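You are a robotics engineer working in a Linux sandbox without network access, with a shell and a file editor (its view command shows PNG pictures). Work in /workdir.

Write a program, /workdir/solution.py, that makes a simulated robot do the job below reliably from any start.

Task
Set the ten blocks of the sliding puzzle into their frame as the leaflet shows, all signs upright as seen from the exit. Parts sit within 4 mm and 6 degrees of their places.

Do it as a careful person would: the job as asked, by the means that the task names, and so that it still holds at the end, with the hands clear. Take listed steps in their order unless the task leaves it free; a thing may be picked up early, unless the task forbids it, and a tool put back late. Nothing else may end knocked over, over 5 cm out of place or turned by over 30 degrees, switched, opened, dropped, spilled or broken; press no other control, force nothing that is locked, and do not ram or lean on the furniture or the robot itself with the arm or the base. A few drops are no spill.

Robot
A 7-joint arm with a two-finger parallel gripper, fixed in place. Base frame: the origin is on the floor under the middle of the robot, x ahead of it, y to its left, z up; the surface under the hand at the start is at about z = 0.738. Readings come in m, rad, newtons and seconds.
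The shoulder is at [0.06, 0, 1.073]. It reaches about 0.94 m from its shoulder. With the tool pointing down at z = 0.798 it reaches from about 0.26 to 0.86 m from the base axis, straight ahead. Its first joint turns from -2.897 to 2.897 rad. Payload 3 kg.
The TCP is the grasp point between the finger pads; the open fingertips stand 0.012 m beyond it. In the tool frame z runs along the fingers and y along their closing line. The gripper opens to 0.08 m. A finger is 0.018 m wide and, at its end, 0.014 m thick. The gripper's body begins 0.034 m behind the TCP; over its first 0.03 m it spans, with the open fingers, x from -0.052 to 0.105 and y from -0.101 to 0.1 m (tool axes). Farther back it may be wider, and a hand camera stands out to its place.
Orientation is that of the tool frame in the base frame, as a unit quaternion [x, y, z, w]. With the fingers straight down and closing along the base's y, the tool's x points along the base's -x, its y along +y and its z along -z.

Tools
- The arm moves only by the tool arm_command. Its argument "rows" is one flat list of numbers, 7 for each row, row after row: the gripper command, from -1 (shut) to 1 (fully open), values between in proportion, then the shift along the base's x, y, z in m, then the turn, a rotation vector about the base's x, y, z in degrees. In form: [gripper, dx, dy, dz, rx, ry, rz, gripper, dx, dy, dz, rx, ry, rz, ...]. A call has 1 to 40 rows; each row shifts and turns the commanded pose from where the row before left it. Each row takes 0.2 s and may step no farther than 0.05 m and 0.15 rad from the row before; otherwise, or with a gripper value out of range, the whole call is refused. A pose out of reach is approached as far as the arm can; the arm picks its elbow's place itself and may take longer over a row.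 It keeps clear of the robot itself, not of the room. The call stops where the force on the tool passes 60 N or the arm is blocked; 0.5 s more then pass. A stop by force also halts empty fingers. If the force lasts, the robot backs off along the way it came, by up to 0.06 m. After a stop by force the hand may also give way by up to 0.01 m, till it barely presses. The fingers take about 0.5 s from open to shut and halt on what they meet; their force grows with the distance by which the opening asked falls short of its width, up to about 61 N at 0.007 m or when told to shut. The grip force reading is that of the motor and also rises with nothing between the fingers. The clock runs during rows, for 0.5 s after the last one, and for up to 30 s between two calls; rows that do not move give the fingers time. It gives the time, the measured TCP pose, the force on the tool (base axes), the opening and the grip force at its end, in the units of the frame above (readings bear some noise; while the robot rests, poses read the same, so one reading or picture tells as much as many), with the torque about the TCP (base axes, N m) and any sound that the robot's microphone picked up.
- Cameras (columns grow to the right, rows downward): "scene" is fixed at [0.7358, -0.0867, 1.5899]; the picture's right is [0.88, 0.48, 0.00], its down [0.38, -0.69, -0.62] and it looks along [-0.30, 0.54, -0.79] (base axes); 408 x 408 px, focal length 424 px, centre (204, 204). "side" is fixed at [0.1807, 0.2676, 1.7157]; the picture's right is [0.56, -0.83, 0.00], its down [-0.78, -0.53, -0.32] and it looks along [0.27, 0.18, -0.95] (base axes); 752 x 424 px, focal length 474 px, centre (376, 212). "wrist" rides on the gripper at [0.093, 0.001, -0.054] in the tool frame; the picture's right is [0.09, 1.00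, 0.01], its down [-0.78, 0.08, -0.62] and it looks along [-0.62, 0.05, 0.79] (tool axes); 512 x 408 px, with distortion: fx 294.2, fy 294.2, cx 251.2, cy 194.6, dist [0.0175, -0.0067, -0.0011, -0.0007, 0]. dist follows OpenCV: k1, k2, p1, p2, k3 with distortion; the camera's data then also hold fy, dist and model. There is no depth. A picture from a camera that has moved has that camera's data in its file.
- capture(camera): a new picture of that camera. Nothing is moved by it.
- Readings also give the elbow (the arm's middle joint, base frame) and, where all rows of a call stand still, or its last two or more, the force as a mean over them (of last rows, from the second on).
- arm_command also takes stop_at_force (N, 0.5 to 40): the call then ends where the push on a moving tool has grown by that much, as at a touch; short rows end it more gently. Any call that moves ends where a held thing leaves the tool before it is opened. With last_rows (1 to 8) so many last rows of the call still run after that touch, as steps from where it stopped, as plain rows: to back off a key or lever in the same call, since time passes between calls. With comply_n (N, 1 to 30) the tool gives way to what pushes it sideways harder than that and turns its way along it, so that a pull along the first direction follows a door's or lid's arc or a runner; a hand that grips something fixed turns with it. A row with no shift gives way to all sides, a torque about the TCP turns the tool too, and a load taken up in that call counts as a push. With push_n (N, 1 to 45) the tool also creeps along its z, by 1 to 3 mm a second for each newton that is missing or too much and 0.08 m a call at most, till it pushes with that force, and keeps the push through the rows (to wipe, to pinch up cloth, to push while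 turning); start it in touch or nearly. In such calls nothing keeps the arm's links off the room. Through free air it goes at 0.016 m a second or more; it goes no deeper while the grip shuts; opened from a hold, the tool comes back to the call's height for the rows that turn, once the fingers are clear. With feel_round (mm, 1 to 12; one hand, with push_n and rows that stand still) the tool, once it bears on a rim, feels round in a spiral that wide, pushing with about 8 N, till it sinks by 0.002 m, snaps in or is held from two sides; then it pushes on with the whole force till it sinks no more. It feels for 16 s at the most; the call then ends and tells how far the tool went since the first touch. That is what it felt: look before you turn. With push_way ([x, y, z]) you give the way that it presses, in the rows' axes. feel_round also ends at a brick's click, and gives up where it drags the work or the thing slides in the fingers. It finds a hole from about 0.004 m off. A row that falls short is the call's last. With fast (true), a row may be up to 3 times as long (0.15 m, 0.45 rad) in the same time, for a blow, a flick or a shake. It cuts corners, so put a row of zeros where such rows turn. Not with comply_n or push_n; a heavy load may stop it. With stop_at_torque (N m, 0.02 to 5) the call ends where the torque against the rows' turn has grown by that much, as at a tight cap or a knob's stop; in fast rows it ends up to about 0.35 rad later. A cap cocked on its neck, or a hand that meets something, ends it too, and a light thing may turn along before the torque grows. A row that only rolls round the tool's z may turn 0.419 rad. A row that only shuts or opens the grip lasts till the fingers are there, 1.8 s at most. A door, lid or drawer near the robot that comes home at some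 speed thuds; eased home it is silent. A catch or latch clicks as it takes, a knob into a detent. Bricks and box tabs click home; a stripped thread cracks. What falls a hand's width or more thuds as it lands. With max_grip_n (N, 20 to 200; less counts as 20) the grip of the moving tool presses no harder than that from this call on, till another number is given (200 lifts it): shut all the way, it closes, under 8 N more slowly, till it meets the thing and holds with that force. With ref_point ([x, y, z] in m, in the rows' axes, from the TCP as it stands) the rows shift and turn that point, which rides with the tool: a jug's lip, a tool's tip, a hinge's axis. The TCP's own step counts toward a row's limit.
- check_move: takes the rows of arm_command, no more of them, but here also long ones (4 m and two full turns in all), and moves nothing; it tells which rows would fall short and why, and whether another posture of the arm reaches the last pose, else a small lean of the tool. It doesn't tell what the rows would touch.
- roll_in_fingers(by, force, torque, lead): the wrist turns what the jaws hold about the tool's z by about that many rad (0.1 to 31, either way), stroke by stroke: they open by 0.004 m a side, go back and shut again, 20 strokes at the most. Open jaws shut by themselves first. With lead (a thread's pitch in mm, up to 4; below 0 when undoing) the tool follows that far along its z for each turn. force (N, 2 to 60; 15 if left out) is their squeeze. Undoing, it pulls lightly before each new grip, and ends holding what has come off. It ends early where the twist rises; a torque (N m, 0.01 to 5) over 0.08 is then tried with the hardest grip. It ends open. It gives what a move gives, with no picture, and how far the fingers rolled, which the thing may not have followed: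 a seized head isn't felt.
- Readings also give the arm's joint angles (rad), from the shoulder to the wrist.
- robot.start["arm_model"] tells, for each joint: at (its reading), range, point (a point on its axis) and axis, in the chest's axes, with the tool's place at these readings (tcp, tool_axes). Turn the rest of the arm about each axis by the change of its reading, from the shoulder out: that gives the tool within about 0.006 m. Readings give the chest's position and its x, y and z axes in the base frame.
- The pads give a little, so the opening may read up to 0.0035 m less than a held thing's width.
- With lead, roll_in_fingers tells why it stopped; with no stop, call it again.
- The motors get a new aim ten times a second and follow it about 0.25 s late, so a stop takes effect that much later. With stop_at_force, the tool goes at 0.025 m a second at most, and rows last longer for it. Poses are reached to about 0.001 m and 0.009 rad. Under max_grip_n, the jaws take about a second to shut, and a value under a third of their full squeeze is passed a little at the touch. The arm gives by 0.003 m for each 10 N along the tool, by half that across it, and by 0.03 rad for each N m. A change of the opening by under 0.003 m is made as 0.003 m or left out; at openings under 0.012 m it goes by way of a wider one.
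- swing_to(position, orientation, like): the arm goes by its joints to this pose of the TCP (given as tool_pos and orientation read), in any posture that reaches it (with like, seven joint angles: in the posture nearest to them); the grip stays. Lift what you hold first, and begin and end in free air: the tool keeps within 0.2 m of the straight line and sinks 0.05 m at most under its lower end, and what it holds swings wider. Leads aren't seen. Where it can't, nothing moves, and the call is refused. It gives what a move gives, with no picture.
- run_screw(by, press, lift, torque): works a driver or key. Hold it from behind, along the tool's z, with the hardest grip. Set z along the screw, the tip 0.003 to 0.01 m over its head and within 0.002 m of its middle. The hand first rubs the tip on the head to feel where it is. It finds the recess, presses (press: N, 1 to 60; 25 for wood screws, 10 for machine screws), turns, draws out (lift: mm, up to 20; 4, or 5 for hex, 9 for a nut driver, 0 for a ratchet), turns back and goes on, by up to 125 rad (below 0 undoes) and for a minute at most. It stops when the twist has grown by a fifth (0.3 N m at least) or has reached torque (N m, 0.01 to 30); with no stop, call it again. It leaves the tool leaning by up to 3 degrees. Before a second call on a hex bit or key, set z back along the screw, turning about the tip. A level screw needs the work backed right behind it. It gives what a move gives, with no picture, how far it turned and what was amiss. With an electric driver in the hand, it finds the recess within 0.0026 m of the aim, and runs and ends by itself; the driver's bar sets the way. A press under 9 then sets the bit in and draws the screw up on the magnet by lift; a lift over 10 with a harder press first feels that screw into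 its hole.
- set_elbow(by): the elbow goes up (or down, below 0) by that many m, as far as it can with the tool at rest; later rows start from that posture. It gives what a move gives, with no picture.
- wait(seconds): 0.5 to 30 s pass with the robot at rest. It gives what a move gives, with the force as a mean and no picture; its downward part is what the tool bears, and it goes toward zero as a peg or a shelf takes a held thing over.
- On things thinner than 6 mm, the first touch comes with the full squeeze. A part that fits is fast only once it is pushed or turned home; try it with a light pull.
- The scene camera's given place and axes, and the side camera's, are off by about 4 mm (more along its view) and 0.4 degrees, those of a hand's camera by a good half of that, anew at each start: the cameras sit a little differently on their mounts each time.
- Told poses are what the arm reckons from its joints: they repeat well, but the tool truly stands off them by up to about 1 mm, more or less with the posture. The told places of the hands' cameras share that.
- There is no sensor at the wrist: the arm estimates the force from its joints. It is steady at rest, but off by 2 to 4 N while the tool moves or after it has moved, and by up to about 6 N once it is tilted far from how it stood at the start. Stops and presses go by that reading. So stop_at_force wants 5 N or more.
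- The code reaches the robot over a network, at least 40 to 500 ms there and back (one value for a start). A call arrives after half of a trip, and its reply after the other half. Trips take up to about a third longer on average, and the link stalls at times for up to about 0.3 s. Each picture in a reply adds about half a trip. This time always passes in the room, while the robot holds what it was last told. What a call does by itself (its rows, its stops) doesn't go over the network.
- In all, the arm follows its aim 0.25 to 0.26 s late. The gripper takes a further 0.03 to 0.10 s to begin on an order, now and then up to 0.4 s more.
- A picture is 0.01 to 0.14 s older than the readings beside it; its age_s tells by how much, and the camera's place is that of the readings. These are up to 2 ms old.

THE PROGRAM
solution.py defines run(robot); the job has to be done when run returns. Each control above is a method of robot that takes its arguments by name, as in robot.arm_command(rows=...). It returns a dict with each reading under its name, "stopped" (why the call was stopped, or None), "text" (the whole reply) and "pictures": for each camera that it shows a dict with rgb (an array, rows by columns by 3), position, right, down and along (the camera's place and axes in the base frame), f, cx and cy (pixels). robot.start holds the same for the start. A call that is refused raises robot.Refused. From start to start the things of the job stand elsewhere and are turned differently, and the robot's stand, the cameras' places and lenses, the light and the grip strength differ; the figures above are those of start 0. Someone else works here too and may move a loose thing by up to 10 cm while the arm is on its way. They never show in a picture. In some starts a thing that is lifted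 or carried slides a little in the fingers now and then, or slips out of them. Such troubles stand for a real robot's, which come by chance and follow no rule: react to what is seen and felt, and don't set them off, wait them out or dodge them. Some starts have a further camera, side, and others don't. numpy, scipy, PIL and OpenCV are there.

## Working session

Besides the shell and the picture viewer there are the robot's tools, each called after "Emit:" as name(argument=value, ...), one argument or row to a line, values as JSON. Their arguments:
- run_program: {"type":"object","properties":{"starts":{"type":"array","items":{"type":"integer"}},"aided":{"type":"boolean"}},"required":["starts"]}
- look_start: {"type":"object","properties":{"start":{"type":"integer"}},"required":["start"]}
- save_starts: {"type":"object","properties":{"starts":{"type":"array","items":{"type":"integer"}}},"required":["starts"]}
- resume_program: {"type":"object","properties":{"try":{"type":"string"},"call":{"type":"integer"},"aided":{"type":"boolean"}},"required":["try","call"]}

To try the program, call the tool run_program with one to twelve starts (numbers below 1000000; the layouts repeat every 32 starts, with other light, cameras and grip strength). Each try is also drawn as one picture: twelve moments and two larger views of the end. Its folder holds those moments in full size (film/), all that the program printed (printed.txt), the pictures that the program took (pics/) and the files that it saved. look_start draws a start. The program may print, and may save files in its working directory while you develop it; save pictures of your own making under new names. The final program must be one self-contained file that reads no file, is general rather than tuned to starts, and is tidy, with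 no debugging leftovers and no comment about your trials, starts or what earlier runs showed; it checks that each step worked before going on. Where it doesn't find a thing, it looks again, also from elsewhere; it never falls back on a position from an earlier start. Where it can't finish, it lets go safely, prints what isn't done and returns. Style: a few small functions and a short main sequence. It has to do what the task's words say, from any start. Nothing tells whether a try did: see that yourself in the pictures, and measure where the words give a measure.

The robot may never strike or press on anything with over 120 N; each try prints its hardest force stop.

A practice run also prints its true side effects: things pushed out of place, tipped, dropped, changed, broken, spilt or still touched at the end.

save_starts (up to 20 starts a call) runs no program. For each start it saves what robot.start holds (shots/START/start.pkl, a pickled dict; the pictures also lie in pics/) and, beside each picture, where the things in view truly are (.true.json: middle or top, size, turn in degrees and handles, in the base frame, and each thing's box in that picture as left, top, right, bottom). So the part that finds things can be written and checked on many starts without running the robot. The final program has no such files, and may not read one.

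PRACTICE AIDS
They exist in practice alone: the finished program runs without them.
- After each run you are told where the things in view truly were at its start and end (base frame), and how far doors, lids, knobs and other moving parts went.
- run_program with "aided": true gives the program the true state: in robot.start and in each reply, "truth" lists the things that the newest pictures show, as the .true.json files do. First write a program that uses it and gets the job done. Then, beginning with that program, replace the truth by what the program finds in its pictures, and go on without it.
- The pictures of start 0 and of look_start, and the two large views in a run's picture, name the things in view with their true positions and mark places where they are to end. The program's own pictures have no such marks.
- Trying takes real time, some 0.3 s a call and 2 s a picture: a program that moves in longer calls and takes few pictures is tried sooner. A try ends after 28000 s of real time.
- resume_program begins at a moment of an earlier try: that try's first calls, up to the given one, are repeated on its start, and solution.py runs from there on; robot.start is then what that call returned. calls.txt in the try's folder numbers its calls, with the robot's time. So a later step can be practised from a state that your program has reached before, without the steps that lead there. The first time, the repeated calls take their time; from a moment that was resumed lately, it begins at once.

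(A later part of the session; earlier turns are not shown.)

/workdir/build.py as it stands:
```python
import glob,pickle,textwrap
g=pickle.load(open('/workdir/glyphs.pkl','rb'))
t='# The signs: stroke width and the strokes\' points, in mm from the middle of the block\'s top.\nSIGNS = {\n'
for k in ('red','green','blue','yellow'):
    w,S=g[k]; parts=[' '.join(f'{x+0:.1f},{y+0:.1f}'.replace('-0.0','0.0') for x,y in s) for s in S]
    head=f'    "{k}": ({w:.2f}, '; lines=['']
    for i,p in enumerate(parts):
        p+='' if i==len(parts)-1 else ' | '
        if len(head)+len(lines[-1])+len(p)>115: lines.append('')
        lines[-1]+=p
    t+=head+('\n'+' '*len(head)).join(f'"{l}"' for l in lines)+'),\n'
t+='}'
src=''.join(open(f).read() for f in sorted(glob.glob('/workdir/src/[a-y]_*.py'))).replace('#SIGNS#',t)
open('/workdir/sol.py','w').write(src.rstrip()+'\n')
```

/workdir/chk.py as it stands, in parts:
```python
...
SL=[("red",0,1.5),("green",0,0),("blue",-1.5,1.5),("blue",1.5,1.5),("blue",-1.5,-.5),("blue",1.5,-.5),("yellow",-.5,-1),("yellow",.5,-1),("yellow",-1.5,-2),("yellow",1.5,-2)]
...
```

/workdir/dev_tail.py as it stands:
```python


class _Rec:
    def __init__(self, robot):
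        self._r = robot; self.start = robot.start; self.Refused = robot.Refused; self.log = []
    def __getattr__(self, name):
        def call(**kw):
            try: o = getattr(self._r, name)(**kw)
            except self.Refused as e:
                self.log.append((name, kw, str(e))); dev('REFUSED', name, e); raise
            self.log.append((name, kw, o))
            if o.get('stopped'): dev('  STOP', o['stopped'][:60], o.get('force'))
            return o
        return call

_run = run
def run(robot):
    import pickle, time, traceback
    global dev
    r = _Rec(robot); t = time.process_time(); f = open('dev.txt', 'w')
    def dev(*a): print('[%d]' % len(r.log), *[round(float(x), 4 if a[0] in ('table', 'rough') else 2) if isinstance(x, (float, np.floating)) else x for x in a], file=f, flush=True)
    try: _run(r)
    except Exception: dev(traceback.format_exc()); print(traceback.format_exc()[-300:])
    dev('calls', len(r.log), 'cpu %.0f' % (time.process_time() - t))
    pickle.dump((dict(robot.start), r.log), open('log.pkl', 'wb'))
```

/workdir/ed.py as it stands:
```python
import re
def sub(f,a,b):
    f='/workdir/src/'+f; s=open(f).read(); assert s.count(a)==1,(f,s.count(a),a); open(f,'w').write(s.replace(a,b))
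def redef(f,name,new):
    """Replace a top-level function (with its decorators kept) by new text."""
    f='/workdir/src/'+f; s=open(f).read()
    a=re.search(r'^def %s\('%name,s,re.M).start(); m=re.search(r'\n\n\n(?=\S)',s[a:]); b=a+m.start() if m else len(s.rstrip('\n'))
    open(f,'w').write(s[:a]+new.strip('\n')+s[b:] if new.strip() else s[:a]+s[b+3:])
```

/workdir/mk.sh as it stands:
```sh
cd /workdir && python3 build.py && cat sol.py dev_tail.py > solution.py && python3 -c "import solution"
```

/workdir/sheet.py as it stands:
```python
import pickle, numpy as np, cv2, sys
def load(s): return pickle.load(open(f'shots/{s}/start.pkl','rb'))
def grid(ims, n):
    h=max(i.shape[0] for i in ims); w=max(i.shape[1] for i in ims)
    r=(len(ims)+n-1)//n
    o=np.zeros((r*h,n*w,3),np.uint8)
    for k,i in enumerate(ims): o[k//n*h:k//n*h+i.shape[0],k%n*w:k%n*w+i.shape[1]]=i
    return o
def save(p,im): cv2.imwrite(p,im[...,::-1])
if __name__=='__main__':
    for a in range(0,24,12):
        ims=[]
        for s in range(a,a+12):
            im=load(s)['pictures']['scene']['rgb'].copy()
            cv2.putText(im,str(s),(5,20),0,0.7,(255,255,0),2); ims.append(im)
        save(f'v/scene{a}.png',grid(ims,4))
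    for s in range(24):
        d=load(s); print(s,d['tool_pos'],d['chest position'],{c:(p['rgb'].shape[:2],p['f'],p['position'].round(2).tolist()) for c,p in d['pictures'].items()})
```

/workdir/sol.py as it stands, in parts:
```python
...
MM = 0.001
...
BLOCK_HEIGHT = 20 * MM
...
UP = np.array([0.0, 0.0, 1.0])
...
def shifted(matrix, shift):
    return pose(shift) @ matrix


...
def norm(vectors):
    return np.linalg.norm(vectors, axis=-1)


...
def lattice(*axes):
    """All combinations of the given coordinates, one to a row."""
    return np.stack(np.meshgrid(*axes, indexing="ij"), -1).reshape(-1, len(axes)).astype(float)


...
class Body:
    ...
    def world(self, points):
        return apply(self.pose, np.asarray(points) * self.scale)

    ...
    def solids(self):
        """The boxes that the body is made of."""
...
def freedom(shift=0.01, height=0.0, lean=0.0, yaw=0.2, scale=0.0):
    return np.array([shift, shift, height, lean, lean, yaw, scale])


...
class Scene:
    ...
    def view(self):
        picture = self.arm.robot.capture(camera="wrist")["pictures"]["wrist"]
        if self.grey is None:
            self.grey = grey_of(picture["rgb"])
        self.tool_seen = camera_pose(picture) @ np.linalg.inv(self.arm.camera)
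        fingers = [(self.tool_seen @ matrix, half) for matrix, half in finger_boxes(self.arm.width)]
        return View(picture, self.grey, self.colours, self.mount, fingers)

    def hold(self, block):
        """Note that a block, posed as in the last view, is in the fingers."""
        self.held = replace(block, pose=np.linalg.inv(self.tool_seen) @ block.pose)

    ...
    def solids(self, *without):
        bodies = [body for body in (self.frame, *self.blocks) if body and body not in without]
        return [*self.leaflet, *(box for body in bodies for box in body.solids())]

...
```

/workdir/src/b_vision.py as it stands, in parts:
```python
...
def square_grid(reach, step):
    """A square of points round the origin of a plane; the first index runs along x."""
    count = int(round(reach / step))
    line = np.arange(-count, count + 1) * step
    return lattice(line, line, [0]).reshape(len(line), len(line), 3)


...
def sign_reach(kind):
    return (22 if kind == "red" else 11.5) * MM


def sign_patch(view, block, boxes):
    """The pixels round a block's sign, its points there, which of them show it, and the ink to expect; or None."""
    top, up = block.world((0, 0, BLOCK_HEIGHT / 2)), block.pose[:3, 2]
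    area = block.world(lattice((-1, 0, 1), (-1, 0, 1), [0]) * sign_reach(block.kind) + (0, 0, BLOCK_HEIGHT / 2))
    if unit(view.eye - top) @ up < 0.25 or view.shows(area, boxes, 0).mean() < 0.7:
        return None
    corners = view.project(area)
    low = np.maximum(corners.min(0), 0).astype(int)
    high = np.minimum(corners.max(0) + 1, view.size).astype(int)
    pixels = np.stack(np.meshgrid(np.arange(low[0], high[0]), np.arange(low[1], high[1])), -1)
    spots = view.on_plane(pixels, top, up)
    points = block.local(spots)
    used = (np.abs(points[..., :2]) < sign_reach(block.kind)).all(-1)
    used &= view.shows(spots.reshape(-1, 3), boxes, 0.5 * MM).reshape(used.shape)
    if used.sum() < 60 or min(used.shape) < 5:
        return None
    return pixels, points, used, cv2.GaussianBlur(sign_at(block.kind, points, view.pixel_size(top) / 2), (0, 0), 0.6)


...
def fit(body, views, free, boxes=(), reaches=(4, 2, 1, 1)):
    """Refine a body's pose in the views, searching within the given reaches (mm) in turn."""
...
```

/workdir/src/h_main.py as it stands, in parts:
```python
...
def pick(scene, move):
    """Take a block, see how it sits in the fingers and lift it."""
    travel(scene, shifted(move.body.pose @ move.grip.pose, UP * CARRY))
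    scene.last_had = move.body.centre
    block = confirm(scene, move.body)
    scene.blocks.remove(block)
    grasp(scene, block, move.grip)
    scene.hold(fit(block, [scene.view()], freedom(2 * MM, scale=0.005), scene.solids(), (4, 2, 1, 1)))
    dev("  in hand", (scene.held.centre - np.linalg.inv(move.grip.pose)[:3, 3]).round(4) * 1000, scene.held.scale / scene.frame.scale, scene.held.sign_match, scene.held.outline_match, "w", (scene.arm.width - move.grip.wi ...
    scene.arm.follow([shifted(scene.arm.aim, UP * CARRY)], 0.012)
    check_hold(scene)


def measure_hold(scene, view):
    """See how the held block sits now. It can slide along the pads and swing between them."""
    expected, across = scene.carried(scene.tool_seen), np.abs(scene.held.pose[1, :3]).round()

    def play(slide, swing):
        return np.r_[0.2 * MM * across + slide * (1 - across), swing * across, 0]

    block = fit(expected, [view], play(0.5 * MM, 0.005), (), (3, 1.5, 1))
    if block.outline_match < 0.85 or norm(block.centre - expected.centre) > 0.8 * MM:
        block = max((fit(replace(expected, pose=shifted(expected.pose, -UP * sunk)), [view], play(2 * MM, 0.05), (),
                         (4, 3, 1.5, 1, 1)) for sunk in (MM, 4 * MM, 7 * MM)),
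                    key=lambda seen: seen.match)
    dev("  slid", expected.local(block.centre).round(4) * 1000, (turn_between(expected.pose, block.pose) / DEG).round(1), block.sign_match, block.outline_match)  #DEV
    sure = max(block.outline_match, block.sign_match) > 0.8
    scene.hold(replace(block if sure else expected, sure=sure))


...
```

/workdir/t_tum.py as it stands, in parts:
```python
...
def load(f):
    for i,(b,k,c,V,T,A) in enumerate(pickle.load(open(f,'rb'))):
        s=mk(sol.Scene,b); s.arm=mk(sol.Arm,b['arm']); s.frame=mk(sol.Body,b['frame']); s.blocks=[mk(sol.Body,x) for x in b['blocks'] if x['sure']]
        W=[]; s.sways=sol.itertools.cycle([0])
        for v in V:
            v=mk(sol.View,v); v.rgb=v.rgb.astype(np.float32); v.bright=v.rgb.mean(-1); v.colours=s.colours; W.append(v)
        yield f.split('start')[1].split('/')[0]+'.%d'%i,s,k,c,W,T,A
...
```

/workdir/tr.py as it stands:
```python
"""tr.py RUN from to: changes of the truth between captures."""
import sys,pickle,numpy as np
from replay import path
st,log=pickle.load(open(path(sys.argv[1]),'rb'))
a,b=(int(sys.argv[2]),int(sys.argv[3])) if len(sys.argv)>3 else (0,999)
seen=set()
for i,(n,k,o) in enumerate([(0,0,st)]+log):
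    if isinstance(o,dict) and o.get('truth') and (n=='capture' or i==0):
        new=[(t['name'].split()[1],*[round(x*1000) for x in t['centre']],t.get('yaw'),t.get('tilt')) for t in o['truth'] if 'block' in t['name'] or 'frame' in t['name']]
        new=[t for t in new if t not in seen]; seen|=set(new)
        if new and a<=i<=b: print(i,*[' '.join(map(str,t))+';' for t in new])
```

View /workdir/v/a.png

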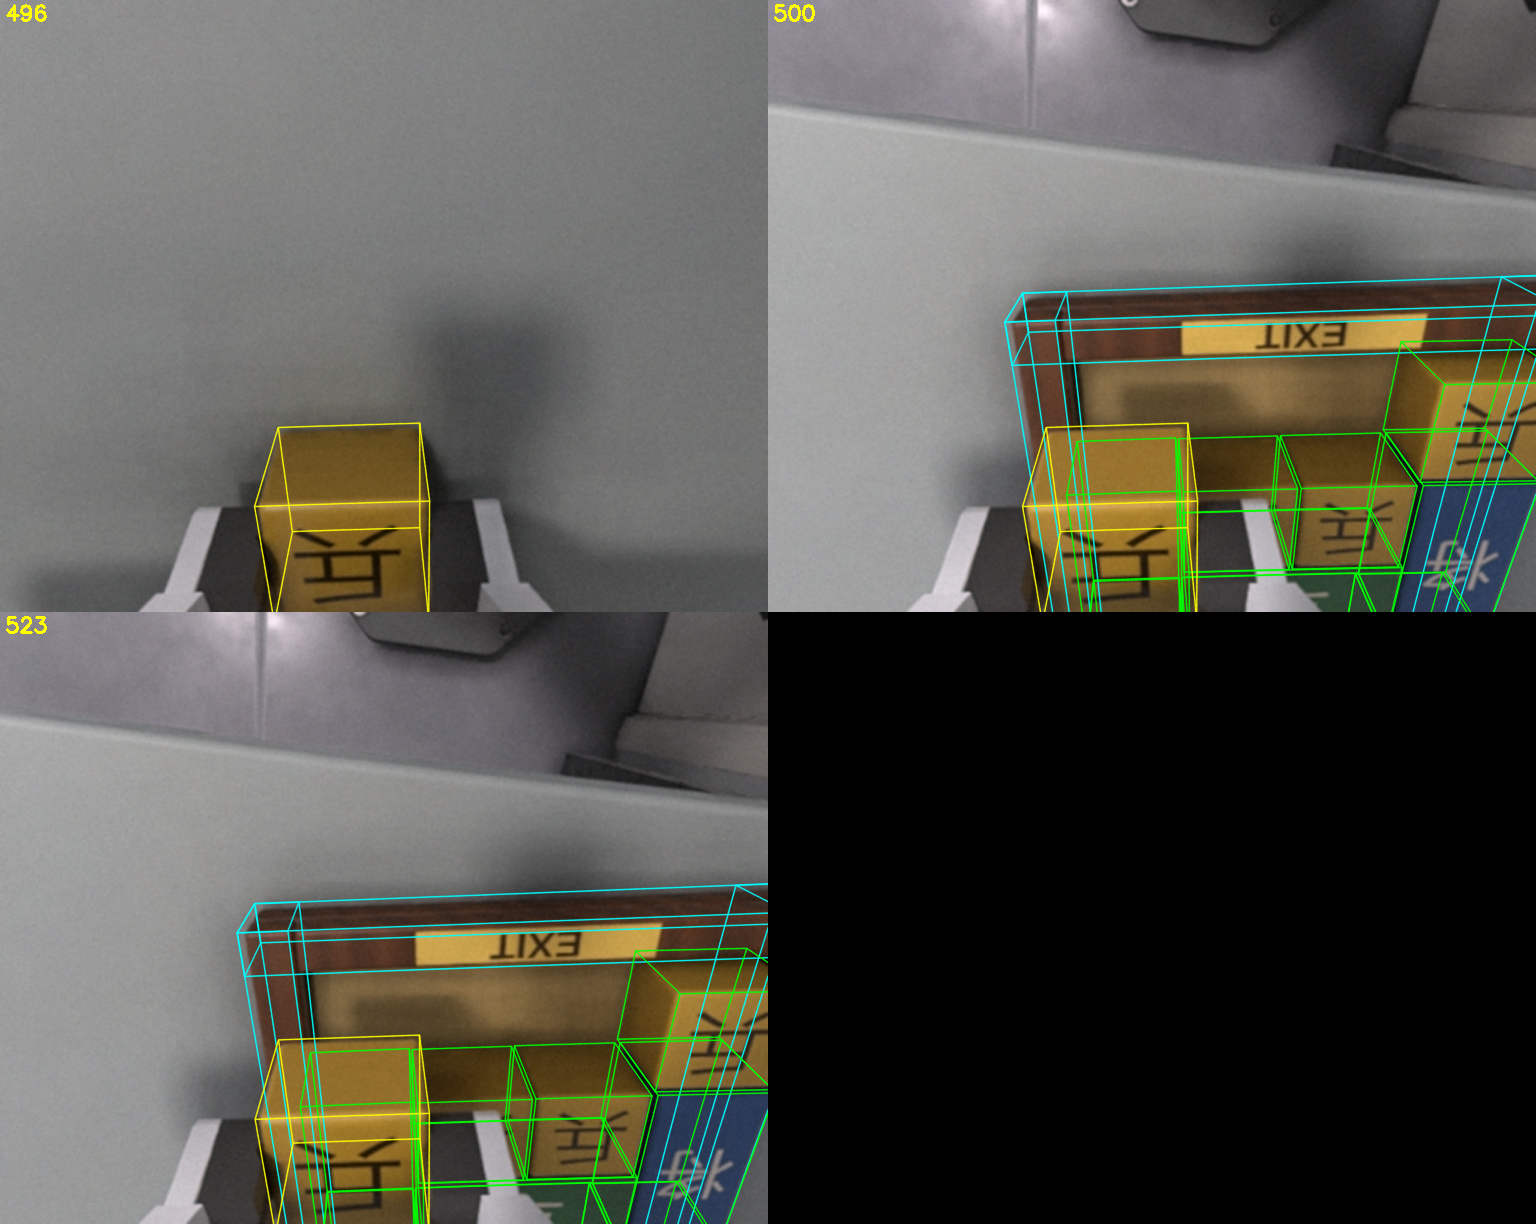

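```bash
cd /workdir && python3 - <<'EOF'
from ed import *
sub('b_vision.py','''    area = block.world(lattice((-1, 0, 1), (-1, 0, 1), [0]) * sign_reach(block.kind) + (0, 0, BLOCK_HEIGHT / 2))
''','''    area = block.world(square_grid(1, 0.25).reshape(-1, 3) * sign_reach(block.kind) + UP * BLOCK_HEIGHT / 2)
''')
sub('h_main.py','''    if block.outline_match < 0.85 or norm(block.centre - expected.centre) > 0.8 * MM:
        block = max((fit(replace(expected, pose=shifted(expected.pose, -UP * sunk)), [view], play(2 * MM, 0.05), (),
                         (4, 3, 1.5, 1, 1)) for sunk in (MM, 4 * MM, 7 * MM)),
                    key=lambda seen: seen.match)
''','''    if block.outline_match < 0.85 or norm(block.centre - expected.centre) > 0.8 * MM:
        guesses = [replace(expected, pose=shifted(expected.pose, -UP * sunk * MM)) for sunk in (1, 4, 7)]
        slid = max((fit(guess, [view], play(2 * MM, 0.05), (), (4, 3, 1.5, 1, 1)) for guess in guesses),
                   key=lambda seen: seen.match)
        block = slid if slid.match > block.match - 0.05 else block
''')
EOF
sh mk.sh
```

```text
(no output)
```

Emit:
run_program(
  starts=[96,97,98,99,100,101,102,103,104,105],
  aided=true,
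)

```text
start 96: the program ran to its end; ended at 391 s after 221 calls; force stops 0; side effects: none; picture: runs/021_start96/film.png
truly, at the start (base frame, m): puzzle frame middle [0.53, 0.399, 0.747], turned -27.0 degrees; big red block middle [0.407, 0.285, 0.748], turned -139.0 degrees; wide green block middle [0.373, 0.687, 0.748], turned 43.0 degrees; long blue block middle [0.443, 0.579, 0.748], turned -130.0 degrees; long blue block middle [0.538, 0.543, 0.748], turned -29.0 degrees; long blue block middle [0.304, 0.285, 0.748], turned -143.0 degrees; long blue block middle [0.329, 0.474, 0.748], turned -162.0 degrees; small yellow block middle [0.543, 0.226, 0.748], turned -45.0 degrees; small yellow block middle [0.707, 0.426, 0.748], turned -98.0 degrees; small yellow block middle [0.611, 0.187, 0.748], turned 27.0 degrees; small yellow block middle [0.674, 0.473, 0.748], turned 42.0 degrees; room door lever middle [-0.166, 0.433, 1.019], turned to -0.0 degrees (shut 0.0, open 40.0)
truly, at the end (base frame, m): puzzle frame middle [0.531, 0.4, 0.747], turned -27.0 degrees; big red block middle [0.551, 0.439, 0.758], turned -27.0 degrees; wide green block middle [0.53, 0.4, 0.758], turned -27.0 degrees; long blue block middle [0.513, 0.458, 0.758], turned -27.0 degrees; long blue block middle [0.485, 0.407, 0.758], turned -27.0 degrees; long blue block middle [0.564, 0.368, 0.758], turned -27.0 degrees; long blue block middle [0.59, 0.419, 0.758], turned -27.0 degrees; small yellow block middle [0.504, 0.381, 0.758], turned -28.0 degrees; small yellow block middle [0.465, 0.368, 0.758], turned -28.0 degrees; small yellow block middle [0.529, 0.368, 0.758], turned -26.0 degrees; small yellow block middle [0.544, 0.329, 0.758], turned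 -27.0 degrees; leaflet middle [0.772, 0.594, 0.871], turned -51.0 degrees; small tea glass middle [0.867, 0.316, 0.768], turned 0.0 degrees; drip dish middle [0.742, 0.16, 0.748], turned -78.0 degrees; small tea glass middle [0.884, 0.224, 0.768], turned -51.0 degrees
truly, parts that move: room door lever turns from 0 (shut) to 40 (open) degrees: -0 at the start, -0 to -0 on the way, -0 at the end
All ten blocks are in their places.

start 97: the program ran to its end; ended at 369 s after 217 calls; force stops 0; side effects: none; picture: runs/021_start97/film.png
truly, at the start (base frame, m): puzzle frame middle [0.504, 0.15, 0.758], turned -91.0 degrees; big red block middle [0.562, 0.359, 0.759], turned -54.0 degrees; wide green block middle [0.656, 0.461, 0.759], turned 0.0 degrees; long blue block middle [0.84, 0.355, 0.759], turned -113.0 degrees; long blue block middle [0.654, 0.196, 0.759], turned 112.0 degrees; long blue block middle [0.788, 0.497, 0.759], turned 144.0 degrees; long blue block middle [0.837, 0.126, 0.759], turned 158.0 degrees; small yellow block middle [0.747, 0.397, 0.759], turned -79.0 degrees; small yellow block middle [0.777, 0.123, 0.759], turned -119.0 degrees; small yellow block middle [0.732, 0.262, 0.759], turned -144.0 degrees; small yellow block middle [0.685, 0.373, 0.759], turned -13.0 degrees
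truly, at the end (base frame, m): puzzle frame middle [0.505, 0.15, 0.758], turned -91.0 degrees; big red block middle [0.547, 0.149, 0.769], turned -91.0 degrees; wide green block middle [0.506, 0.151, 0.769], turned -91.0 degrees; long blue block middle [0.493, 0.193, 0.769], turned -91.0 degrees; long blue block middle [0.548, 0.192, 0.769], turned -91.0 degrees; long blue block middle [0.491, 0.108, 0.769], turned -91.0 degrees; long blue block middle [0.547, 0.107, 0.769], turned -91.0 degrees; small yellow block middle [0.449, 0.108, 0.769], turned -91.0 degrees; small yellow block middle [0.478, 0.137, 0.769], turned -91.0 degrees; small yellow block middle [0.451, 0.193, 0.769], turned -91.0 degrees; small yellow block middle [0.479, 0.165, 0.769], turned -92.0 degrees; small tea glass middle [0.814, -0.035, 0.777], turned -106.0 degrees; drip dish middle [0.72, -0.156, 0.76], turned -104.0 degrees
All ten blocks are in their places.

start 98: the program ran to its end; ended at 442 s after 235 calls; force stops 0; side effects: none; picture: runs/021_start98/film.png
truly, at the start (base frame, m): puzzle frame middle [0.676, -0.174, 0.741], turned -108.0 degrees; big red block middle [0.611, -0.001, 0.742], turned -138.0 degrees; wide green block middle [0.815, -0.086, 0.742], turned -77.0 degrees; long blue block middle [0.534, -0.392, 0.742], turned 120.0 degrees; long blue block middle [0.785, -0.333, 0.742], turned 150.0 degrees; long blue block middle [0.801, 0.024, 0.742], turned 68.0 degrees; long blue block middle [0.83, -0.228, 0.742], turned -19.0 degrees; small yellow block middle [0.651, 0.132, 0.742], turned -174.0 degrees; small yellow block middle [0.508, -0.196, 0.742], turned -85.0 degrees; small yellow block middle [0.487, -0.139, 0.742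], turned 71.0 degrees; small yellow block middle [0.552, -0.31, 0.742], turned 7.0 degrees
truly, at the end (base frame, m): puzzle frame middle [0.679, -0.176, 0.741], turned -109.0 degrees; big red block middle [0.724, -0.191, 0.752], turned -108.0 degrees; wide green block middle [0.681, -0.175, 0.752], turned -108.0 degrees; long blue block middle [0.739, -0.146, 0.752], turned -109.0 degrees; long blue block middle [0.709, -0.236, 0.752], turned -109.0 degrees; long blue block middle [0.681, -0.127, 0.752], turned -109.0 degrees; long blue block middle [0.651, -0.216, 0.752], turned -109.0 degrees; small yellow block middle [0.608, -0.201, 0.752], turned -108.0 degrees; small yellow block middle [0.645, -0.18, 0.752], turned -110.0 degrees; small yellow block middle [0.637, -0.113, 0.752], turned -108.0 degrees; small yellow block middle [0.655, -0.151, 0.752], turned -109.0 degrees; leaflet middle [0.974, -0.159, 0.854], turned -93.0 degrees; small tea glass middle [0.851, -0.446, 0.761], turned -70.0 degrees; drip dish middle [0.629, -0.52, 0.742], turned -132.0 degrees; small tea glass middle [0.829, -0.535, 0.761], turned -74.0 degrees; small tea glass middle [0.783, -0.612, 0.761], turned -94.0 degrees
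All ten blocks are in their places.

start 99: the program ran to its end; ended at 378 s after 221 calls; force stops 0; side effects: none; picture: runs/021_start99/film.png
truly, at the start (base frame, m): puzzle frame middle [0.521, 0.539, 0.748], turned -54.0 degrees; big red block middle [0.397, 0.757, 0.749], turned -153.0 degrees; wide green block middle [0.602, 0.34, 0.749], turned 39.0 degrees; long blue block middle [0.335, 0.599, 0.749], turned -29.0 degrees; long blue block middle [0.57, 0.392, 0.749], turned -54.0 degrees; long blue block middle [0.336, 0.481, 0.749], turned -74.0 degrees; long blue block middle [0.409, 0.616, 0.749], turned -144.0 degrees; small yellow block middle [0.29, 0.379, 0.749], turned -10.0 degrees; small yellow block middle [0.677, 0.485, 0.749], turned -131.0 degrees; small yellow block middle [0.265, 0.693, 0.749], turned 155.0 degrees; small yellow block middle [0.698, 0.366, 0.749], turned -58.0 degrees
truly, at the end (base frame, m): puzzle frame middle [0.522, 0.54, 0.748], turned -54.0 degrees; big red block middle [0.559, 0.57, 0.76], turned -54.0 degrees; wide green block middle [0.522, 0.541, 0.76], turned -53.0 degrees; long blue block middle [0.531, 0.606, 0.76], turned -54.0 degrees; long blue block middle [0.539, 0.494, 0.76], turned -54.0 degrees; long blue block middle [0.588, 0.531, 0.76], turned -54.0 degrees; long blue block middle [0.481, 0.569, 0.76], turned -54.0 degrees; small yellow block middle [0.507, 0.51, 0.76], turned -53.0 degrees; small yellow block middle [0.443, 0.541, 0.76], turned -54.0 degrees; small yellow block middle [0.5, 0.467, 0.76], turned -53.0 degrees; small yellow block middle [0.488, 0.535, 0.76], turned -53.0 degrees; leaflet middle [0.739, 0.736, 0.866], turned -42.0 degrees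; small tea glass middle [0.825, 0.473, 0.767], turned -62.0 degrees; small tea glass middle [0.88, 0.372, 0.767], turned -60.0 degrees; drip dish middle [0.826, 0.236, 0.749], turned -56.0 degrees
All ten blocks are in their places.

start 100: the program ran to its end; ended at 419 s after 236 calls; force stops 0; side effects: none; picture: runs/021_start100/film.png
truly, at the start (base frame, m): puzzle frame middle [0.15, 0.649, 0.751], turned -96.0 degrees; big red block middle [-0.049, 0.604, 0.751], turned -36.0 degrees; wide green block middle [0.216, 0.35, 0.751], turned -151.0 degrees; long blue block middle [0.104, 0.346, 0.751], turned 173.0 degrees; long blue block middle [0.235, 0.473, 0.751], turned 57.0 degrees; long blue block middle [-0.019, 0.717, 0.751], turned -109.0 degrees; long blue block middle [0.319, 0.535, 0.751], turned 74.0 degrees; small yellow block middle [0.086, 0.796, 0.751], turned -63.0 degrees; small yellow block middle [0.105, 0.473, 0.751], turned -2.0 degrees; small yellow block middle [0.361, 0.687, 0.751], turned -161.0 degrees; small yellow block middle [0.345, 0.761, 0.751], turned 97.0 degrees
truly, at the end (base frame, m): puzzle frame middle [0.15, 0.649, 0.751], turned -96.0 degrees; big red block middle [0.192, 0.645, 0.761], turned -96.0 degrees; wide green block middle [0.151, 0.65, 0.761], turned -96.0 degrees; long blue block middle [0.133, 0.608, 0.761], turned -96.0 degrees; long blue block middle [0.188, 0.602, 0.761], turned -96.0 degrees; long blue block middle [0.197, 0.686, 0.761], turned -96.0 degrees; long blue block middle [0.142, 0.693, 0.761], turned -96.0 degrees; small yellow block middle [0.091, 0.613, 0.761], turned -96.0 degrees; small yellow block middle [0.122, 0.638, 0.761], turned -96.0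 degrees; small yellow block middle [0.124, 0.666, 0.761], turned -95.0 degrees; small yellow block middle [0.1, 0.697, 0.761], turned -96.0 degrees; leaflet middle [0.222, 0.922, 0.872], turned -7.0 degrees; small tea glass middle [0.486, 0.769, 0.769], turned -20.0 degrees; drip dish middle [0.509, 0.582, 0.751], turned -14.0 degrees; small tea glass middle [0.561, 0.735, 0.769], turned -7.0 degrees
All ten blocks are in their places.

start 101: the program ran to its end; ended at 354 s after 205 calls; force stops 0; side effects: none; picture: runs/021_start101/film.png
truly, at the start (base frame, m): puzzle frame middle [0.45, 0.543, 0.744], turned -45.0 degrees; big red block middle [0.343, 0.782, 0.745], turned 63.0 degrees; wide green block middle [0.405, 0.723, 0.745], turned 21.0 degrees; long blue block middle [0.584, 0.613, 0.745], turned 102.0 degrees; long blue block middle [0.381, 0.29, 0.745], turned -103.0 degrees; long blue block middle [0.612, 0.436, 0.745], turned -28.0 degrees; long blue block middle [0.175, 0.681, 0.745], turned -160.0 degrees; small yellow block middle [0.291, 0.467, 0.745], turned 99.0 degrees; small yellow block middle [0.509, 0.27, 0.745], turned -116.0 degrees; small yellow block middle [0.553, 0.369, 0.745], turned -142.0 degrees; small yellow block middle [0.322, 0.578, 0.745], turned 61.0 degrees
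truly, at the end (base frame, m): puzzle frame middle [0.451, 0.544, 0.744], turned -45.0 degrees; big red block middle [0.48, 0.576, 0.755], turned -45.0 degrees; wide green block middle [0.451, 0.546, 0.755], turned -45.0 degrees; long blue block middle [0.472, 0.505, 0.755], turned -45.0 degrees; long blue block middle [0.511, 0.545, 0.755], turned -45.0 degrees; long blue block middle [0.451, 0.605, 0.755], turned -45.0 degrees; long blue block middle [0.411, 0.566, 0.755], turned -45.0 degrees; small yellow block middle [0.442, 0.475, 0.755], turned -45.0 degrees; small yellow block middle [0.382, 0.536, 0.755], turned -44.0 degrees; small yellow block middle [0.421, 0.536, 0.755], turned -45.0 degrees; small yellow block middle [0.439, 0.514, 0.755], turned -45.0 degrees; leaflet middle [0.662, 0.763, 0.863], turned -44.0 degrees; small tea glass middle [0.799, 0.493, 0.763], turned -70.0 degrees; drip dish middle [0.66, 0.265, 0.746], turned -78.0 degrees; small tea glass middle [0.831, 0.391, 0.763], turned -71.0 degrees
All ten blocks are in their places.

start 102: the program ran to its end; ended at 450 s after 246 calls; force stops 0; side effects: none; picture: runs/021_start102/film.png
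truly, at the start (base frame, m): puzzle frame middle [0.666, 0.069, 0.752], turned 83.0 degrees; big red block middle [0.635, -0.088, 0.753], turned -25.0 degrees; wide green block middle [0.589, 0.176, 0.753], turned 2.0 degrees; long blue block middle [0.773, 0.225, 0.753], turned -118.0 degrees; long blue block middle [0.486, -0.037, 0.753], turned 178.0 degrees; long blue block middle [0.779, -0.026, 0.753], turned 175.0 degrees; long blue block middle [0.791, -0.134, 0.753], turned -12.0 degrees; small yellow block middle [0.7, 0.3, 0.753], turned -22.0 degrees; small yellow block middle [0.818, 0.105, 0.753], turned 76.0 degrees; small yellow block middle [0.479, 0.139, 0.753], turned -64.0 degrees; small yellow block middle [0.709, -0.112, 0.753], turned 109.0 degrees; drip dish middle [0.63, -0.353, 0.754], turned -50.0 degrees; small tea glass middle [0.757, -0.207, 0.774], turned -52.0 degrees
truly, at the end (base frame, m): puzzle frame middle [0.663, 0.067, 0.752], turned 83.0 degrees; big red block middle [0.623, 0.072, 0.762], turned 83.0 degrees; wide green block middle [0.662, 0.066, 0.762], turned 82.0 degrees; long blue block middle [0.67, 0.025, 0.762], turned 83.0 degrees; long blue block middle [0.629, 0.113, 0.762], turned 83.0 degrees; long blue block middle [0.617, 0.032, 0.762], turned 83.0 degrees; long blue block middle [0.682, 0.106, 0.762], turned 83.0 degrees; small yellow block middle [0.687, 0.052, 0.762], turned 83.0 degrees; small yellow block middle [0.711, 0.02, 0.762], turned 82.0 degrees; small yellow block middle [0.69, 0.079, 0.762], turned 83.0 degrees; small yellow block middle [0.722, 0.101, 0.762], turned 83.0 degrees; leaflet middle [0.951, 0.073, 0.87], turned -85.0 degrees; small tea glass middle [0.757, -0.207, 0.774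], turned -52.0 degrees; small tea glass middle [0.832, -0.294, 0.774], turned -85.0 degrees; small tea glass middle [0.825, -0.363, 0.774], turned -85.0 degrees; drip dish middle [0.63, -0.353, 0.754], turned -50.0 degrees
Setback: the blue block has shifted in the fingers.
All ten blocks are in their places.

start 103: the program ran to its end; ended at 400 s after 242 calls; force stops 0; side effects: none; picture: runs/021_start103/film.png
truly, at the start (base frame, m): puzzle frame middle [0.634, 0.089, 0.741], turned -40.0 degrees; big red block middle [0.672, 0.27, 0.742], turned -49.0 degrees; wide green block middle [0.817, 0.245, 0.742], turned -164.0 degrees; long blue block middle [0.587, 0.311, 0.742], turned -141.0 degrees; long blue block middle [0.783, 0.056, 0.742], turned 152.0 degrees; long blue block middle [0.782, 0.434, 0.742], turned -140.0 degrees; long blue block middle [0.769, 0.328, 0.742], turned 41.0 degrees; small yellow block middle [0.806, 0.167, 0.742], turned -12.0 degrees; small yellow block middle [0.565, 0.215, 0.742], turned -33.0 degrees; small yellow block middle [0.479, 0.286, 0.742], turned -13.0 degrees; small yellow block middle [0.427, -0.078, 0.742], turned -169.0 degrees; drip dish middle [0.69, -0.2, 0.742], turned -59.0 degrees
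truly, at the end (base frame, m): puzzle frame middle [0.635, 0.09, 0.741], turned -40.0 degrees; big red block middle [0.664, 0.124, 0.753], turned -40.0 degrees; wide green block middle [0.634, 0.091, 0.753], turned -40.0 degrees; long blue block middle [0.63, 0.154, 0.753], turned -40.0 degrees; long blue block middle [0.699, 0.096, 0.753], turned -40.0 degrees; long blue block middle [0.661, 0.051, 0.753], turned -40.0 degrees; long blue block middle [0.591, 0.109, 0.753], turned -40.0 degrees; small yellow block middle [0.632, 0.016, 0.753], turned -39.0 degrees; small yellow block middle [0.627, 0.058, 0.753], turned -42.0 degrees; small yellow block middle [0.604, 0.077, 0.753], turned -39.0 degrees; small yellow block middle [0.562, 0.074, 0.753], turned -40.0 degrees; leaflet middle [0.974, 0.165, 0.866], turned -84.0 degrees; small tea glass middle [0.863, -0.123, 0.76], turned -97.0 degrees; drip dish middle [0.69, -0.2, 0.742], turned -59.0 degrees; small tea glass middle [0.846, -0.196, 0.76], turned -89.0 degrees; small tea glass middle [0.826, -0.271, 0.76], turned -86.0 degrees
Setback: the yellow block is not where it was.
All ten blocks are in their places.

start 104: the program ran to its end; ended at 347 s after 202 calls; force stops 0; side effects: none; picture: runs/021_start104/film.png
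truly, at the start (base frame, m): puzzle frame middle [0.42, 0.556, 0.743], turned -38.0 degrees; big red block middle [0.297, 0.822, 0.744], turned 65.0 degrees; wide green block middle [0.2, 0.717, 0.744], turned -53.0 degrees; long blue block middle [0.225, 0.574, 0.744], turned 146.0 degrees; long blue block middle [0.368, 0.376, 0.744], turned -19.0 degrees; long blue block middle [0.591, 0.568, 0.744], turned 174.0 degrees; long blue block middle [0.439, 0.714, 0.744], turned 92.0 degrees; small yellow block middle [0.516, 0.481, 0.744], turned 78.0 degrees; small yellow block middle [0.33, 0.444, 0.744], turned 52.0 degrees; small yellow block middle [0.26, 0.49, 0.744], turned -178.0 degrees; small yellow block middle [0.545, 0.393, 0.744], turned -85.0 degrees
truly, at the end (base frame, m): puzzle frame middle [0.421, 0.556, 0.743], turned -38.0 degrees; big red block middle [0.45, 0.594, 0.754], turned -38.0 degrees; wide green block middle [0.42, 0.558, 0.754], turned -37.0 degrees; long blue block middle [0.412, 0.622, 0.754], turned -39.0 degrees; long blue block middle [0.487, 0.565, 0.754], turned -38.0 degrees; long blue block middle [0.374, 0.573, 0.754], turned -38.0 degrees; long blue block middle [0.449, 0.517, 0.754], turned -38.0 degrees; small yellow block middle [0.389, 0.542, 0.754], turned -38.0 degrees; small yellow block middle [0.421, 0.48, 0.754], turned -38.0 degrees; small yellow block middle [0.345, 0.536, 0.754], turned -38.0 degrees; small yellow block middle [0.415, 0.524, 0.754], turned -37.0 degrees; leaflet middle [0.606, 0.793, 0.858], turned -39.0 degrees; small tea glass middle [0.767, 0.545, 0.762], turned -21.0 degrees; small tea glass middle [0.79, 0.479, 0.762], turned -44.0 degrees; drip dish middle [0.697, 0.314, 0.743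], turned -44.0 degrees
All ten blocks are in their places.

start 105: the program ran to its end; ended at 356 s after 212 calls; force stops 0; side effects: none; picture: runs/021_start105/film.png
truly, at the start (base frame, m): puzzle frame middle [0.449, 0.496, 0.747], turned -33.0 degrees; big red block middle [0.56, 0.602, 0.748], turned -125.0 degrees; wide green block middle [0.631, 0.564, 0.748], turned 133.0 degrees; long blue block middle [0.587, 0.467, 0.748], turned -130.0 degrees; long blue block middle [0.578, 0.338, 0.748], turned 46.0 degrees; long blue block middle [0.708, 0.399, 0.748], turned 112.0 degrees; long blue block middle [0.267, 0.441, 0.748], turned 20.0 degrees; small yellow block middle [0.325, 0.262, 0.748], turned 111.0 degrees; small yellow block middle [0.195, 0.367, 0.748], turned -77.0 degrees; small yellow block middle [0.457, 0.348, 0.748], turned -61.0 degrees; small yellow block middle [0.323, 0.395, 0.748], turned -32.0 degrees; room door lever middle [-0.237, 0.356, 1.019], turned to -0.0 degrees (shut 0.0, open 40.0)
truly, at the end (base frame, m): puzzle frame middle [0.449, 0.496, 0.747], turned -33.0 degrees; big red block middle [0.472, 0.533, 0.758], turned -33.0 degrees; wide green block middle [0.449, 0.497, 0.758], turned -32.0 degrees; long blue block middle [0.436, 0.557, 0.758], turned -33.0 degrees; long blue block middle [0.406, 0.509, 0.758], turned -33.0 degrees; long blue block middle [0.479, 0.462, 0.758], turned -33.0 degrees; long blue block middle [0.509, 0.509, 0.758], turned -33.0 degrees; small yellow block middle [0.455, 0.426, 0.758], turned -32.0 degrees; small yellow block middle [0.382, 0.473, 0.758], turned -33.0 degrees; small yellow block middle [0.422, 0.48, 0.758], turned -31.0 degrees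; small yellow block middle [0.446, 0.465, 0.758], turned -32.0 degrees; leaflet middle [0.658, 0.718, 0.863], turned -38.0 degrees; small tea glass middle [0.817, 0.472, 0.767], turned 4.0 degrees; small tea glass middle [0.833, 0.385, 0.767], turned -38.0 degrees; drip dish middle [0.707, 0.223, 0.748], turned -43.0 degrees
truly, parts that move: room door lever turns from 0 (shut) to 40 (open) degrees: -0 at the start, -0 to -0 on the way, -0 at the end
Setback: the red block is not where it was.
All ten blocks are in their places.
```

```bash
cd /workdir && python3 chk.py 021
```

```text
021_start96 OK 1.8mm 1deg calls 221 cpu 68 t 391 aside 1
021_start97 OK 1.7mm 1deg calls 217 cpu 60 t 369 aside 1
021_start98 OK 2.9mm 1deg calls 235 cpu 64 t 442 aside 1
     [204] RELOOK
021_start99 OK 2.6mm 1deg calls 221 cpu 66 t 378 aside 1
021_start100 OK 1.8mm 1deg calls 236 cpu 65 t 419 aside 2
021_start101 OK 2.3mm 1deg calls 205 cpu 61 t 354 aside 0
021_start102 OK 2.3mm 1deg calls 246 cpu 70 t 450 aside 1
     [136] blue has shifted in fingers
021_start103 OK 1.9mm 2deg calls 242 cpu 64 t 400 aside 2
     [203] yellow is not where it was
021_start104 OK 2.4mm 1deg calls 202 cpu 64 t 347 aside 0
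021_start105 OK 2.3mm 2deg calls 212 cpu 65 t 356 aside 0
     [51] red is not where it was
```

```bash
cd /workdir && cat > t_slot.py <<'EOF'
import sys,glob,pickle,numpy as np
from chk import SL
E=[]
for d in sum([glob.glob(f'runs/{a}*') for a in sys.argv[1:]],[]):
    st,log=pickle.load(open(d+'/log.pkl','rb')); T=[o['truth'] for n,k,o in log if isinstance(o,dict) and o.get('truth')][-1]
    f=[t for t in T if 'frame' in t['name']][0]; sc=f['size'][1]/.170; a=np.radians(f['yaw']); R=np.array([[np.cos(a),-np.sin(a)],[np.sin(a),np.cos(a)]]); e=[]
    for k,x,y in SL:
        e.append(min([(np.array(t['centre'][:2])-f['centre'][:2])@R-np.array([x,y])*.029*sc for t in T if k in t['name']],key=np.linalg.norm))
    E.append(e)
E=np.array(E)*1e3
for s,e in zip(SL,E.transpose(1,0,2)): print(s,e.mean(0).round(1),e.std(0).round(1),np.linalg.norm(e,axis=1).max().round(1))
print(T[0])
EOF
python3 t_slot.py 021; sed -n '/^\[12[3-9]\]/,/^\[145\]/p' runs/021_start102/dev.txt | cut -c1-120; python3 tr.py 021_start102 128 142; grep -B4 -A4 RELOOK runs/021_start98/dev.txt | cut -c1-120;  python3 tr.py 021_start98 190 215
```

```text
('red', 0, 1.5) [-0.6  0.5] [0.9 0.5] 2.6
('green', 0, 0) [-1.2  0.8] [0.4 0.6] 2.2
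('blue', -1.5, 1.5) [-0.5  0.5] [0.8 0.6] 1.7
('blue', 1.5, 1.5) [0.2 0.7] [0.6 0.6] 1.7
('blue', -1.5, -0.5) [-0.8  0.9] [0.3 0.8] 2.0
('blue', 1.5, -0.5) [0.3 1.4] [0.4 0.9] 2.4
('yellow', -0.5, -1) [-0.3  0.6] [0.8 0.6] 2.0
('yellow', 0.5, -1) [-0.4  0.7] [0.9 1. ] 2.3
('yellow', -1.5, -2) [-0.5  0.7] [0.4 1. ] 2.3
('yellow', 1.5, -2) [0.2 1.3] [0.5 1. ] 2.8
{'name': 'puzzle frame', 'centre': [0.15, 0.649, 0.751], 'size': [0.136, 0.165, 0.017], 'yaw': -96.0, 'tilt': 0, 'foot_top_z': [0.742, 0.759]}
[126]   frame [0.1 0.5] -0.57 1.0 147
[126]   placed [[0.8, 1.4], [0.1, 0.3], [-0.8, -1.6], [1.1, 0.1], [-0.5, 1.3]] []
[126] ('blue', 1.5, -0.5) direct cost 2.3 tilt -8 depth 10 [ 0.791 -0.133  0.753]
[129]   confirm [-0.  0.  0.] 0.98 1.0
[132]   in hand [1.1 5.8 0.5] 1.0 0.0 0.38 w -0.6
[136]   slid [-0.   2.5 -2.4] [-0.1 -0.8 -0. ] 0.0 0.24
[136] MISHAP the blue block has shifted in the fingers
[140]   slid [-0.   4.  -4.5] [-0.2 -1.3 -0. ] 0.0 0.26
[145]   frame [ 0.5 -0. ] -0.07 0.95 42
132 blue 792 -134 753 -11.0 0;
136 blue 680 111 798 78.0 0;
140 blue 682 207 818 78.0 0;
[203]   slid [ 0.1 -0.2  0.1] [-0.1 -0.2  0. ] 0.9 0.88
[203]   frame [-0.6  0.3] -0.03 1.0 78
[203]   way [[-3.0, -3.0, 24.2], [-0.7, 0.5, 0.3]]
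[204]   STOP stopped in row 12: the force on the tool changed by as much  [0.0, -2.1, 2.7]
[204] RELOOK
[211]   slid [-0.  -0.1  0. ] [-0.  -0.1  0. ] 0.9 0.89
[211]   frame [-0.2  0.2] -0.02 1.0 78
[211]   way [[-3.0, -3.0, 24.2], [-0.7, 0.5, 0.3]]
[216]   frame [-0.3  0.8] -0.23 1.0 108
190 blue 650 -216 752 -108.0 0; yellow 644 -181 752 -108.0 0;
199 yellow 487 -140 742 71.0 0;
203 yellow 636 -114 787 -108.0 0;
208 blue 678 -126 752 -108.0 0; yellow 644 -182 752 -108.0 0; yellow 716 -195 870 -106.0 12;
```

```bash
cd /workdir && python3 show.py 021_start102 132 136
```

```text
(no output)
```

View /workdir/v/a.png

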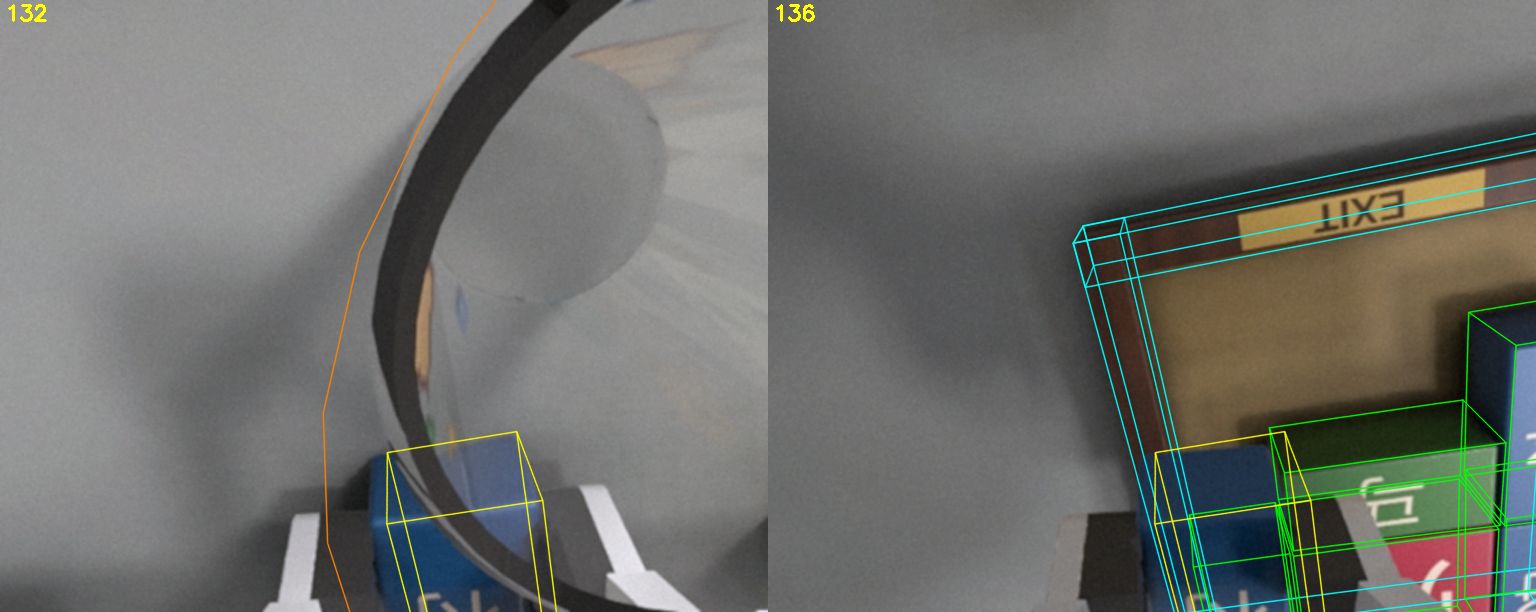

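```bash
cd /workdir && python3 - <<'EOF'
import glob,json,numpy as np,collections
S=collections.defaultdict(list)
for f in glob.glob('shots/*/pics/*.true.json')+glob.glob('shots/*/*.true.json'):
    d=json.load(open(f)); d=d if isinstance(d,list) else d.get('things',d.get('truth'))
    for t in d:
        if 'size' in t: S[t['name']].append(t['size'])
for k,v in S.items(): print(k,len(v),np.min(v,0),np.max(v,0))
from ed import *
sub('h_main.py','''    scene.hold(fit(block, [scene.view()], freedom(2 * MM, scale=0.005), scene.solids(), (4, 2, 1, 1)))
''','''    seen = fit(block, [scene.view()], freedom(2 * MM, scale=0.005), scene.solids())
    planned = replace(block, pose=scene.tool_seen @ np.linalg.inv(move.grip.pose))
    scene.hold(seen if max(seen.outline_match, seen.sign_match) > 0.7 else planned)
''')
EOF
grep -h "in hand" runs/021*/dev.txt runs/018*/dev.txt | awk '{print $(NF-3), $(NF-2)}' | awk '{m=$1>$2?$1:$2; print m}' | sort -n | head -12 | tr '\n' ' '; grep -n GLASS_ src/*.py
```

```text
puzzle frame 192 [0.13  0.157 0.017] [0.152 0.183 0.019]
big red block 192 [0.053 0.053 0.018] [0.062 0.062 0.022]
wide green block 192 [0.053 0.026 0.018] [0.062 0.031 0.022]
long blue block 768 [0.026 0.053 0.018] [0.031 0.062 0.022]
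small yellow block 768 [0.026 0.026 0.018] [0.031 0.031 0.022]
drip dish 57 [0.171 0.171 0.019] [0.192 0.192 0.022]
small tea glass 15 [0.047 0.046 0.052] [0.05  0.048 0.06 ]
stand foot 3 [0.117 0.117 0.059] [0.117 0.117 0.059]
0.0 0.25 0.38 0.45 0.72 0.88 0.93 0.94 0.95 0.95 0.96 0.96 src/a_base.py:69:GLASS_RADIUS = 26 * MM
src/a_base.py:70:GLASS_HEIGHT = 56 * MM
src/a_base.py:71:GLASS_MATCH = 0.38
src/c_room.py:115:    ground = square_grid(0.5, 1.25 * MM) + (*middle[:2], table + GLASS_HEIGHT)
src/c_room.py:118:    while scores.max() > GLASS_MATCH:
src/c_room.py:120:        glasses.append((*spot[:2], GLASS_RADIUS + 3 * MM, table + GLASS_HEIGHT + 5 * MM))
```

```bash
cd /workdir && grep -B3 "in hand" runs/021*/dev.txt runs/018*/dev.txt | awk '/cost/{c=$0} /in hand/{m=$(NF-3)>$(NF-2)?$(NF-3):$(NF-2); if(m<0.8) print c, m}' | cut -c1-150
cat > final.sh <<'EOF'
cd /workdir && python3 build.py && grep -v '#DEV$' sol.py > solution.py && python3 -c "import solution" && wc -l solution.py
EOF
sh final.sh; awk 'length>120{print NR": "$0}' solution.py; python3 - <<'EOF'
import ast,re,collections
s=open('/workdir/solution.py').read(); t=ast.parse(s)
names=[]
for n in ast.walk(t):
    if isinstance(n,(ast.FunctionDef,ast.ClassDef)): names.append(n.name)
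    if isinstance(n,(ast.Import,ast.ImportFrom)): names+=[a.asname or a.name for a in n.names]
names+=[n.targets[0].id for n in t.body if isinstance(n,ast.Assign)]
print([n for n in names if len(re.findall(r'\b%s\b'%n,s))<2])
print([(n.name,n.end_lineno-n.lineno+1) for n in ast.walk(t) if isinstance(n,ast.FunctionDef) and n.end_lineno-n.lineno>=19])
print([n.name for n in t.body if isinstance(n,ast.FunctionDef) and not ast.get_docstring(n)])
EOF
```

```text
runs/021_start102/dev.txt-[126] ('blue', 1.5, -0.5) direct cost 2.3 tilt -8 depth 10 [ 0.791 -0.133  0.753] 0.38
runs/018_start80/dev.txt-[120] ('green', 0, 0) ASIDE green cost 6.7 tilt -8 depth 6 [0.671 0.481 0.768] 0.45
runs/018_start80/dev.txt-[323] ('yellow', -0.5, -1) ASIDE yellow cost 11.0 tilt -48 depth 10 [0.45  0.57  0.758] 0.25
runs/018_start80/dev.txt-[365] ('yellow', -0.5, -1) ASIDE yellow cost 4.8 tilt 8 depth 10 [0.592 0.477 0.768] 0.0
runs/018_start85/dev.txt-[63] ('green', 0, 0) direct cost 0.5 tilt 0 depth 11 [0.776 0.247 0.746] 0.72
1988 solution.py
1393:         trial.blocks = [Body(other[0], trial.slot_pose(other), trial.frame.scale) for other in SLOTS[:SLOTS.index(slot)]]
1412:     costs = [filling_cost(scene, shift, slots) + 2 * (scene.distance(outline + shift, scene.frame, *scene.placed()).min() < 0)
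1413:              if scene.distance(outline + shift, scene.frame, *scene.blocks).min() > 5 * MM else np.inf for shift in shifts]
1478:         end = outward * (half[axis] - 0.8 * MM - (tips @ outward).min()) + UP * (half[2] - GRIP_DEPTHS[1] - tips[:, 2].min())
1590:     for distance, turn, tilt in ((0.34, 0, -15), (0.17, -75, -10), (0.15, 0, 5), (0.15, 0, -25), (0.17, 85, -10), (0.2, 170, -15)):
['run']
[('find_leaflet', 20), ('plan_move', 20), ('survey', 21)]
['level_pose', 'shifted', 'apply', 'unapply', 'yaw_of', 'wrap', 'norm', 'unit', 'box_corners', 'surface_points', 'camera_pose', 'correlations', 'peak_of', 'blurred_sign', 'sign_reach', 'freedom', 'bearing_of', 'stretch_of', 'in_reach', 'finger_points', 'learn_colour', 'learn_frame_colours', 'finger_room', 'travel', 'map_room', 'find_frame', 'check_hold', 'look_back', 'push_home', 'run']
```

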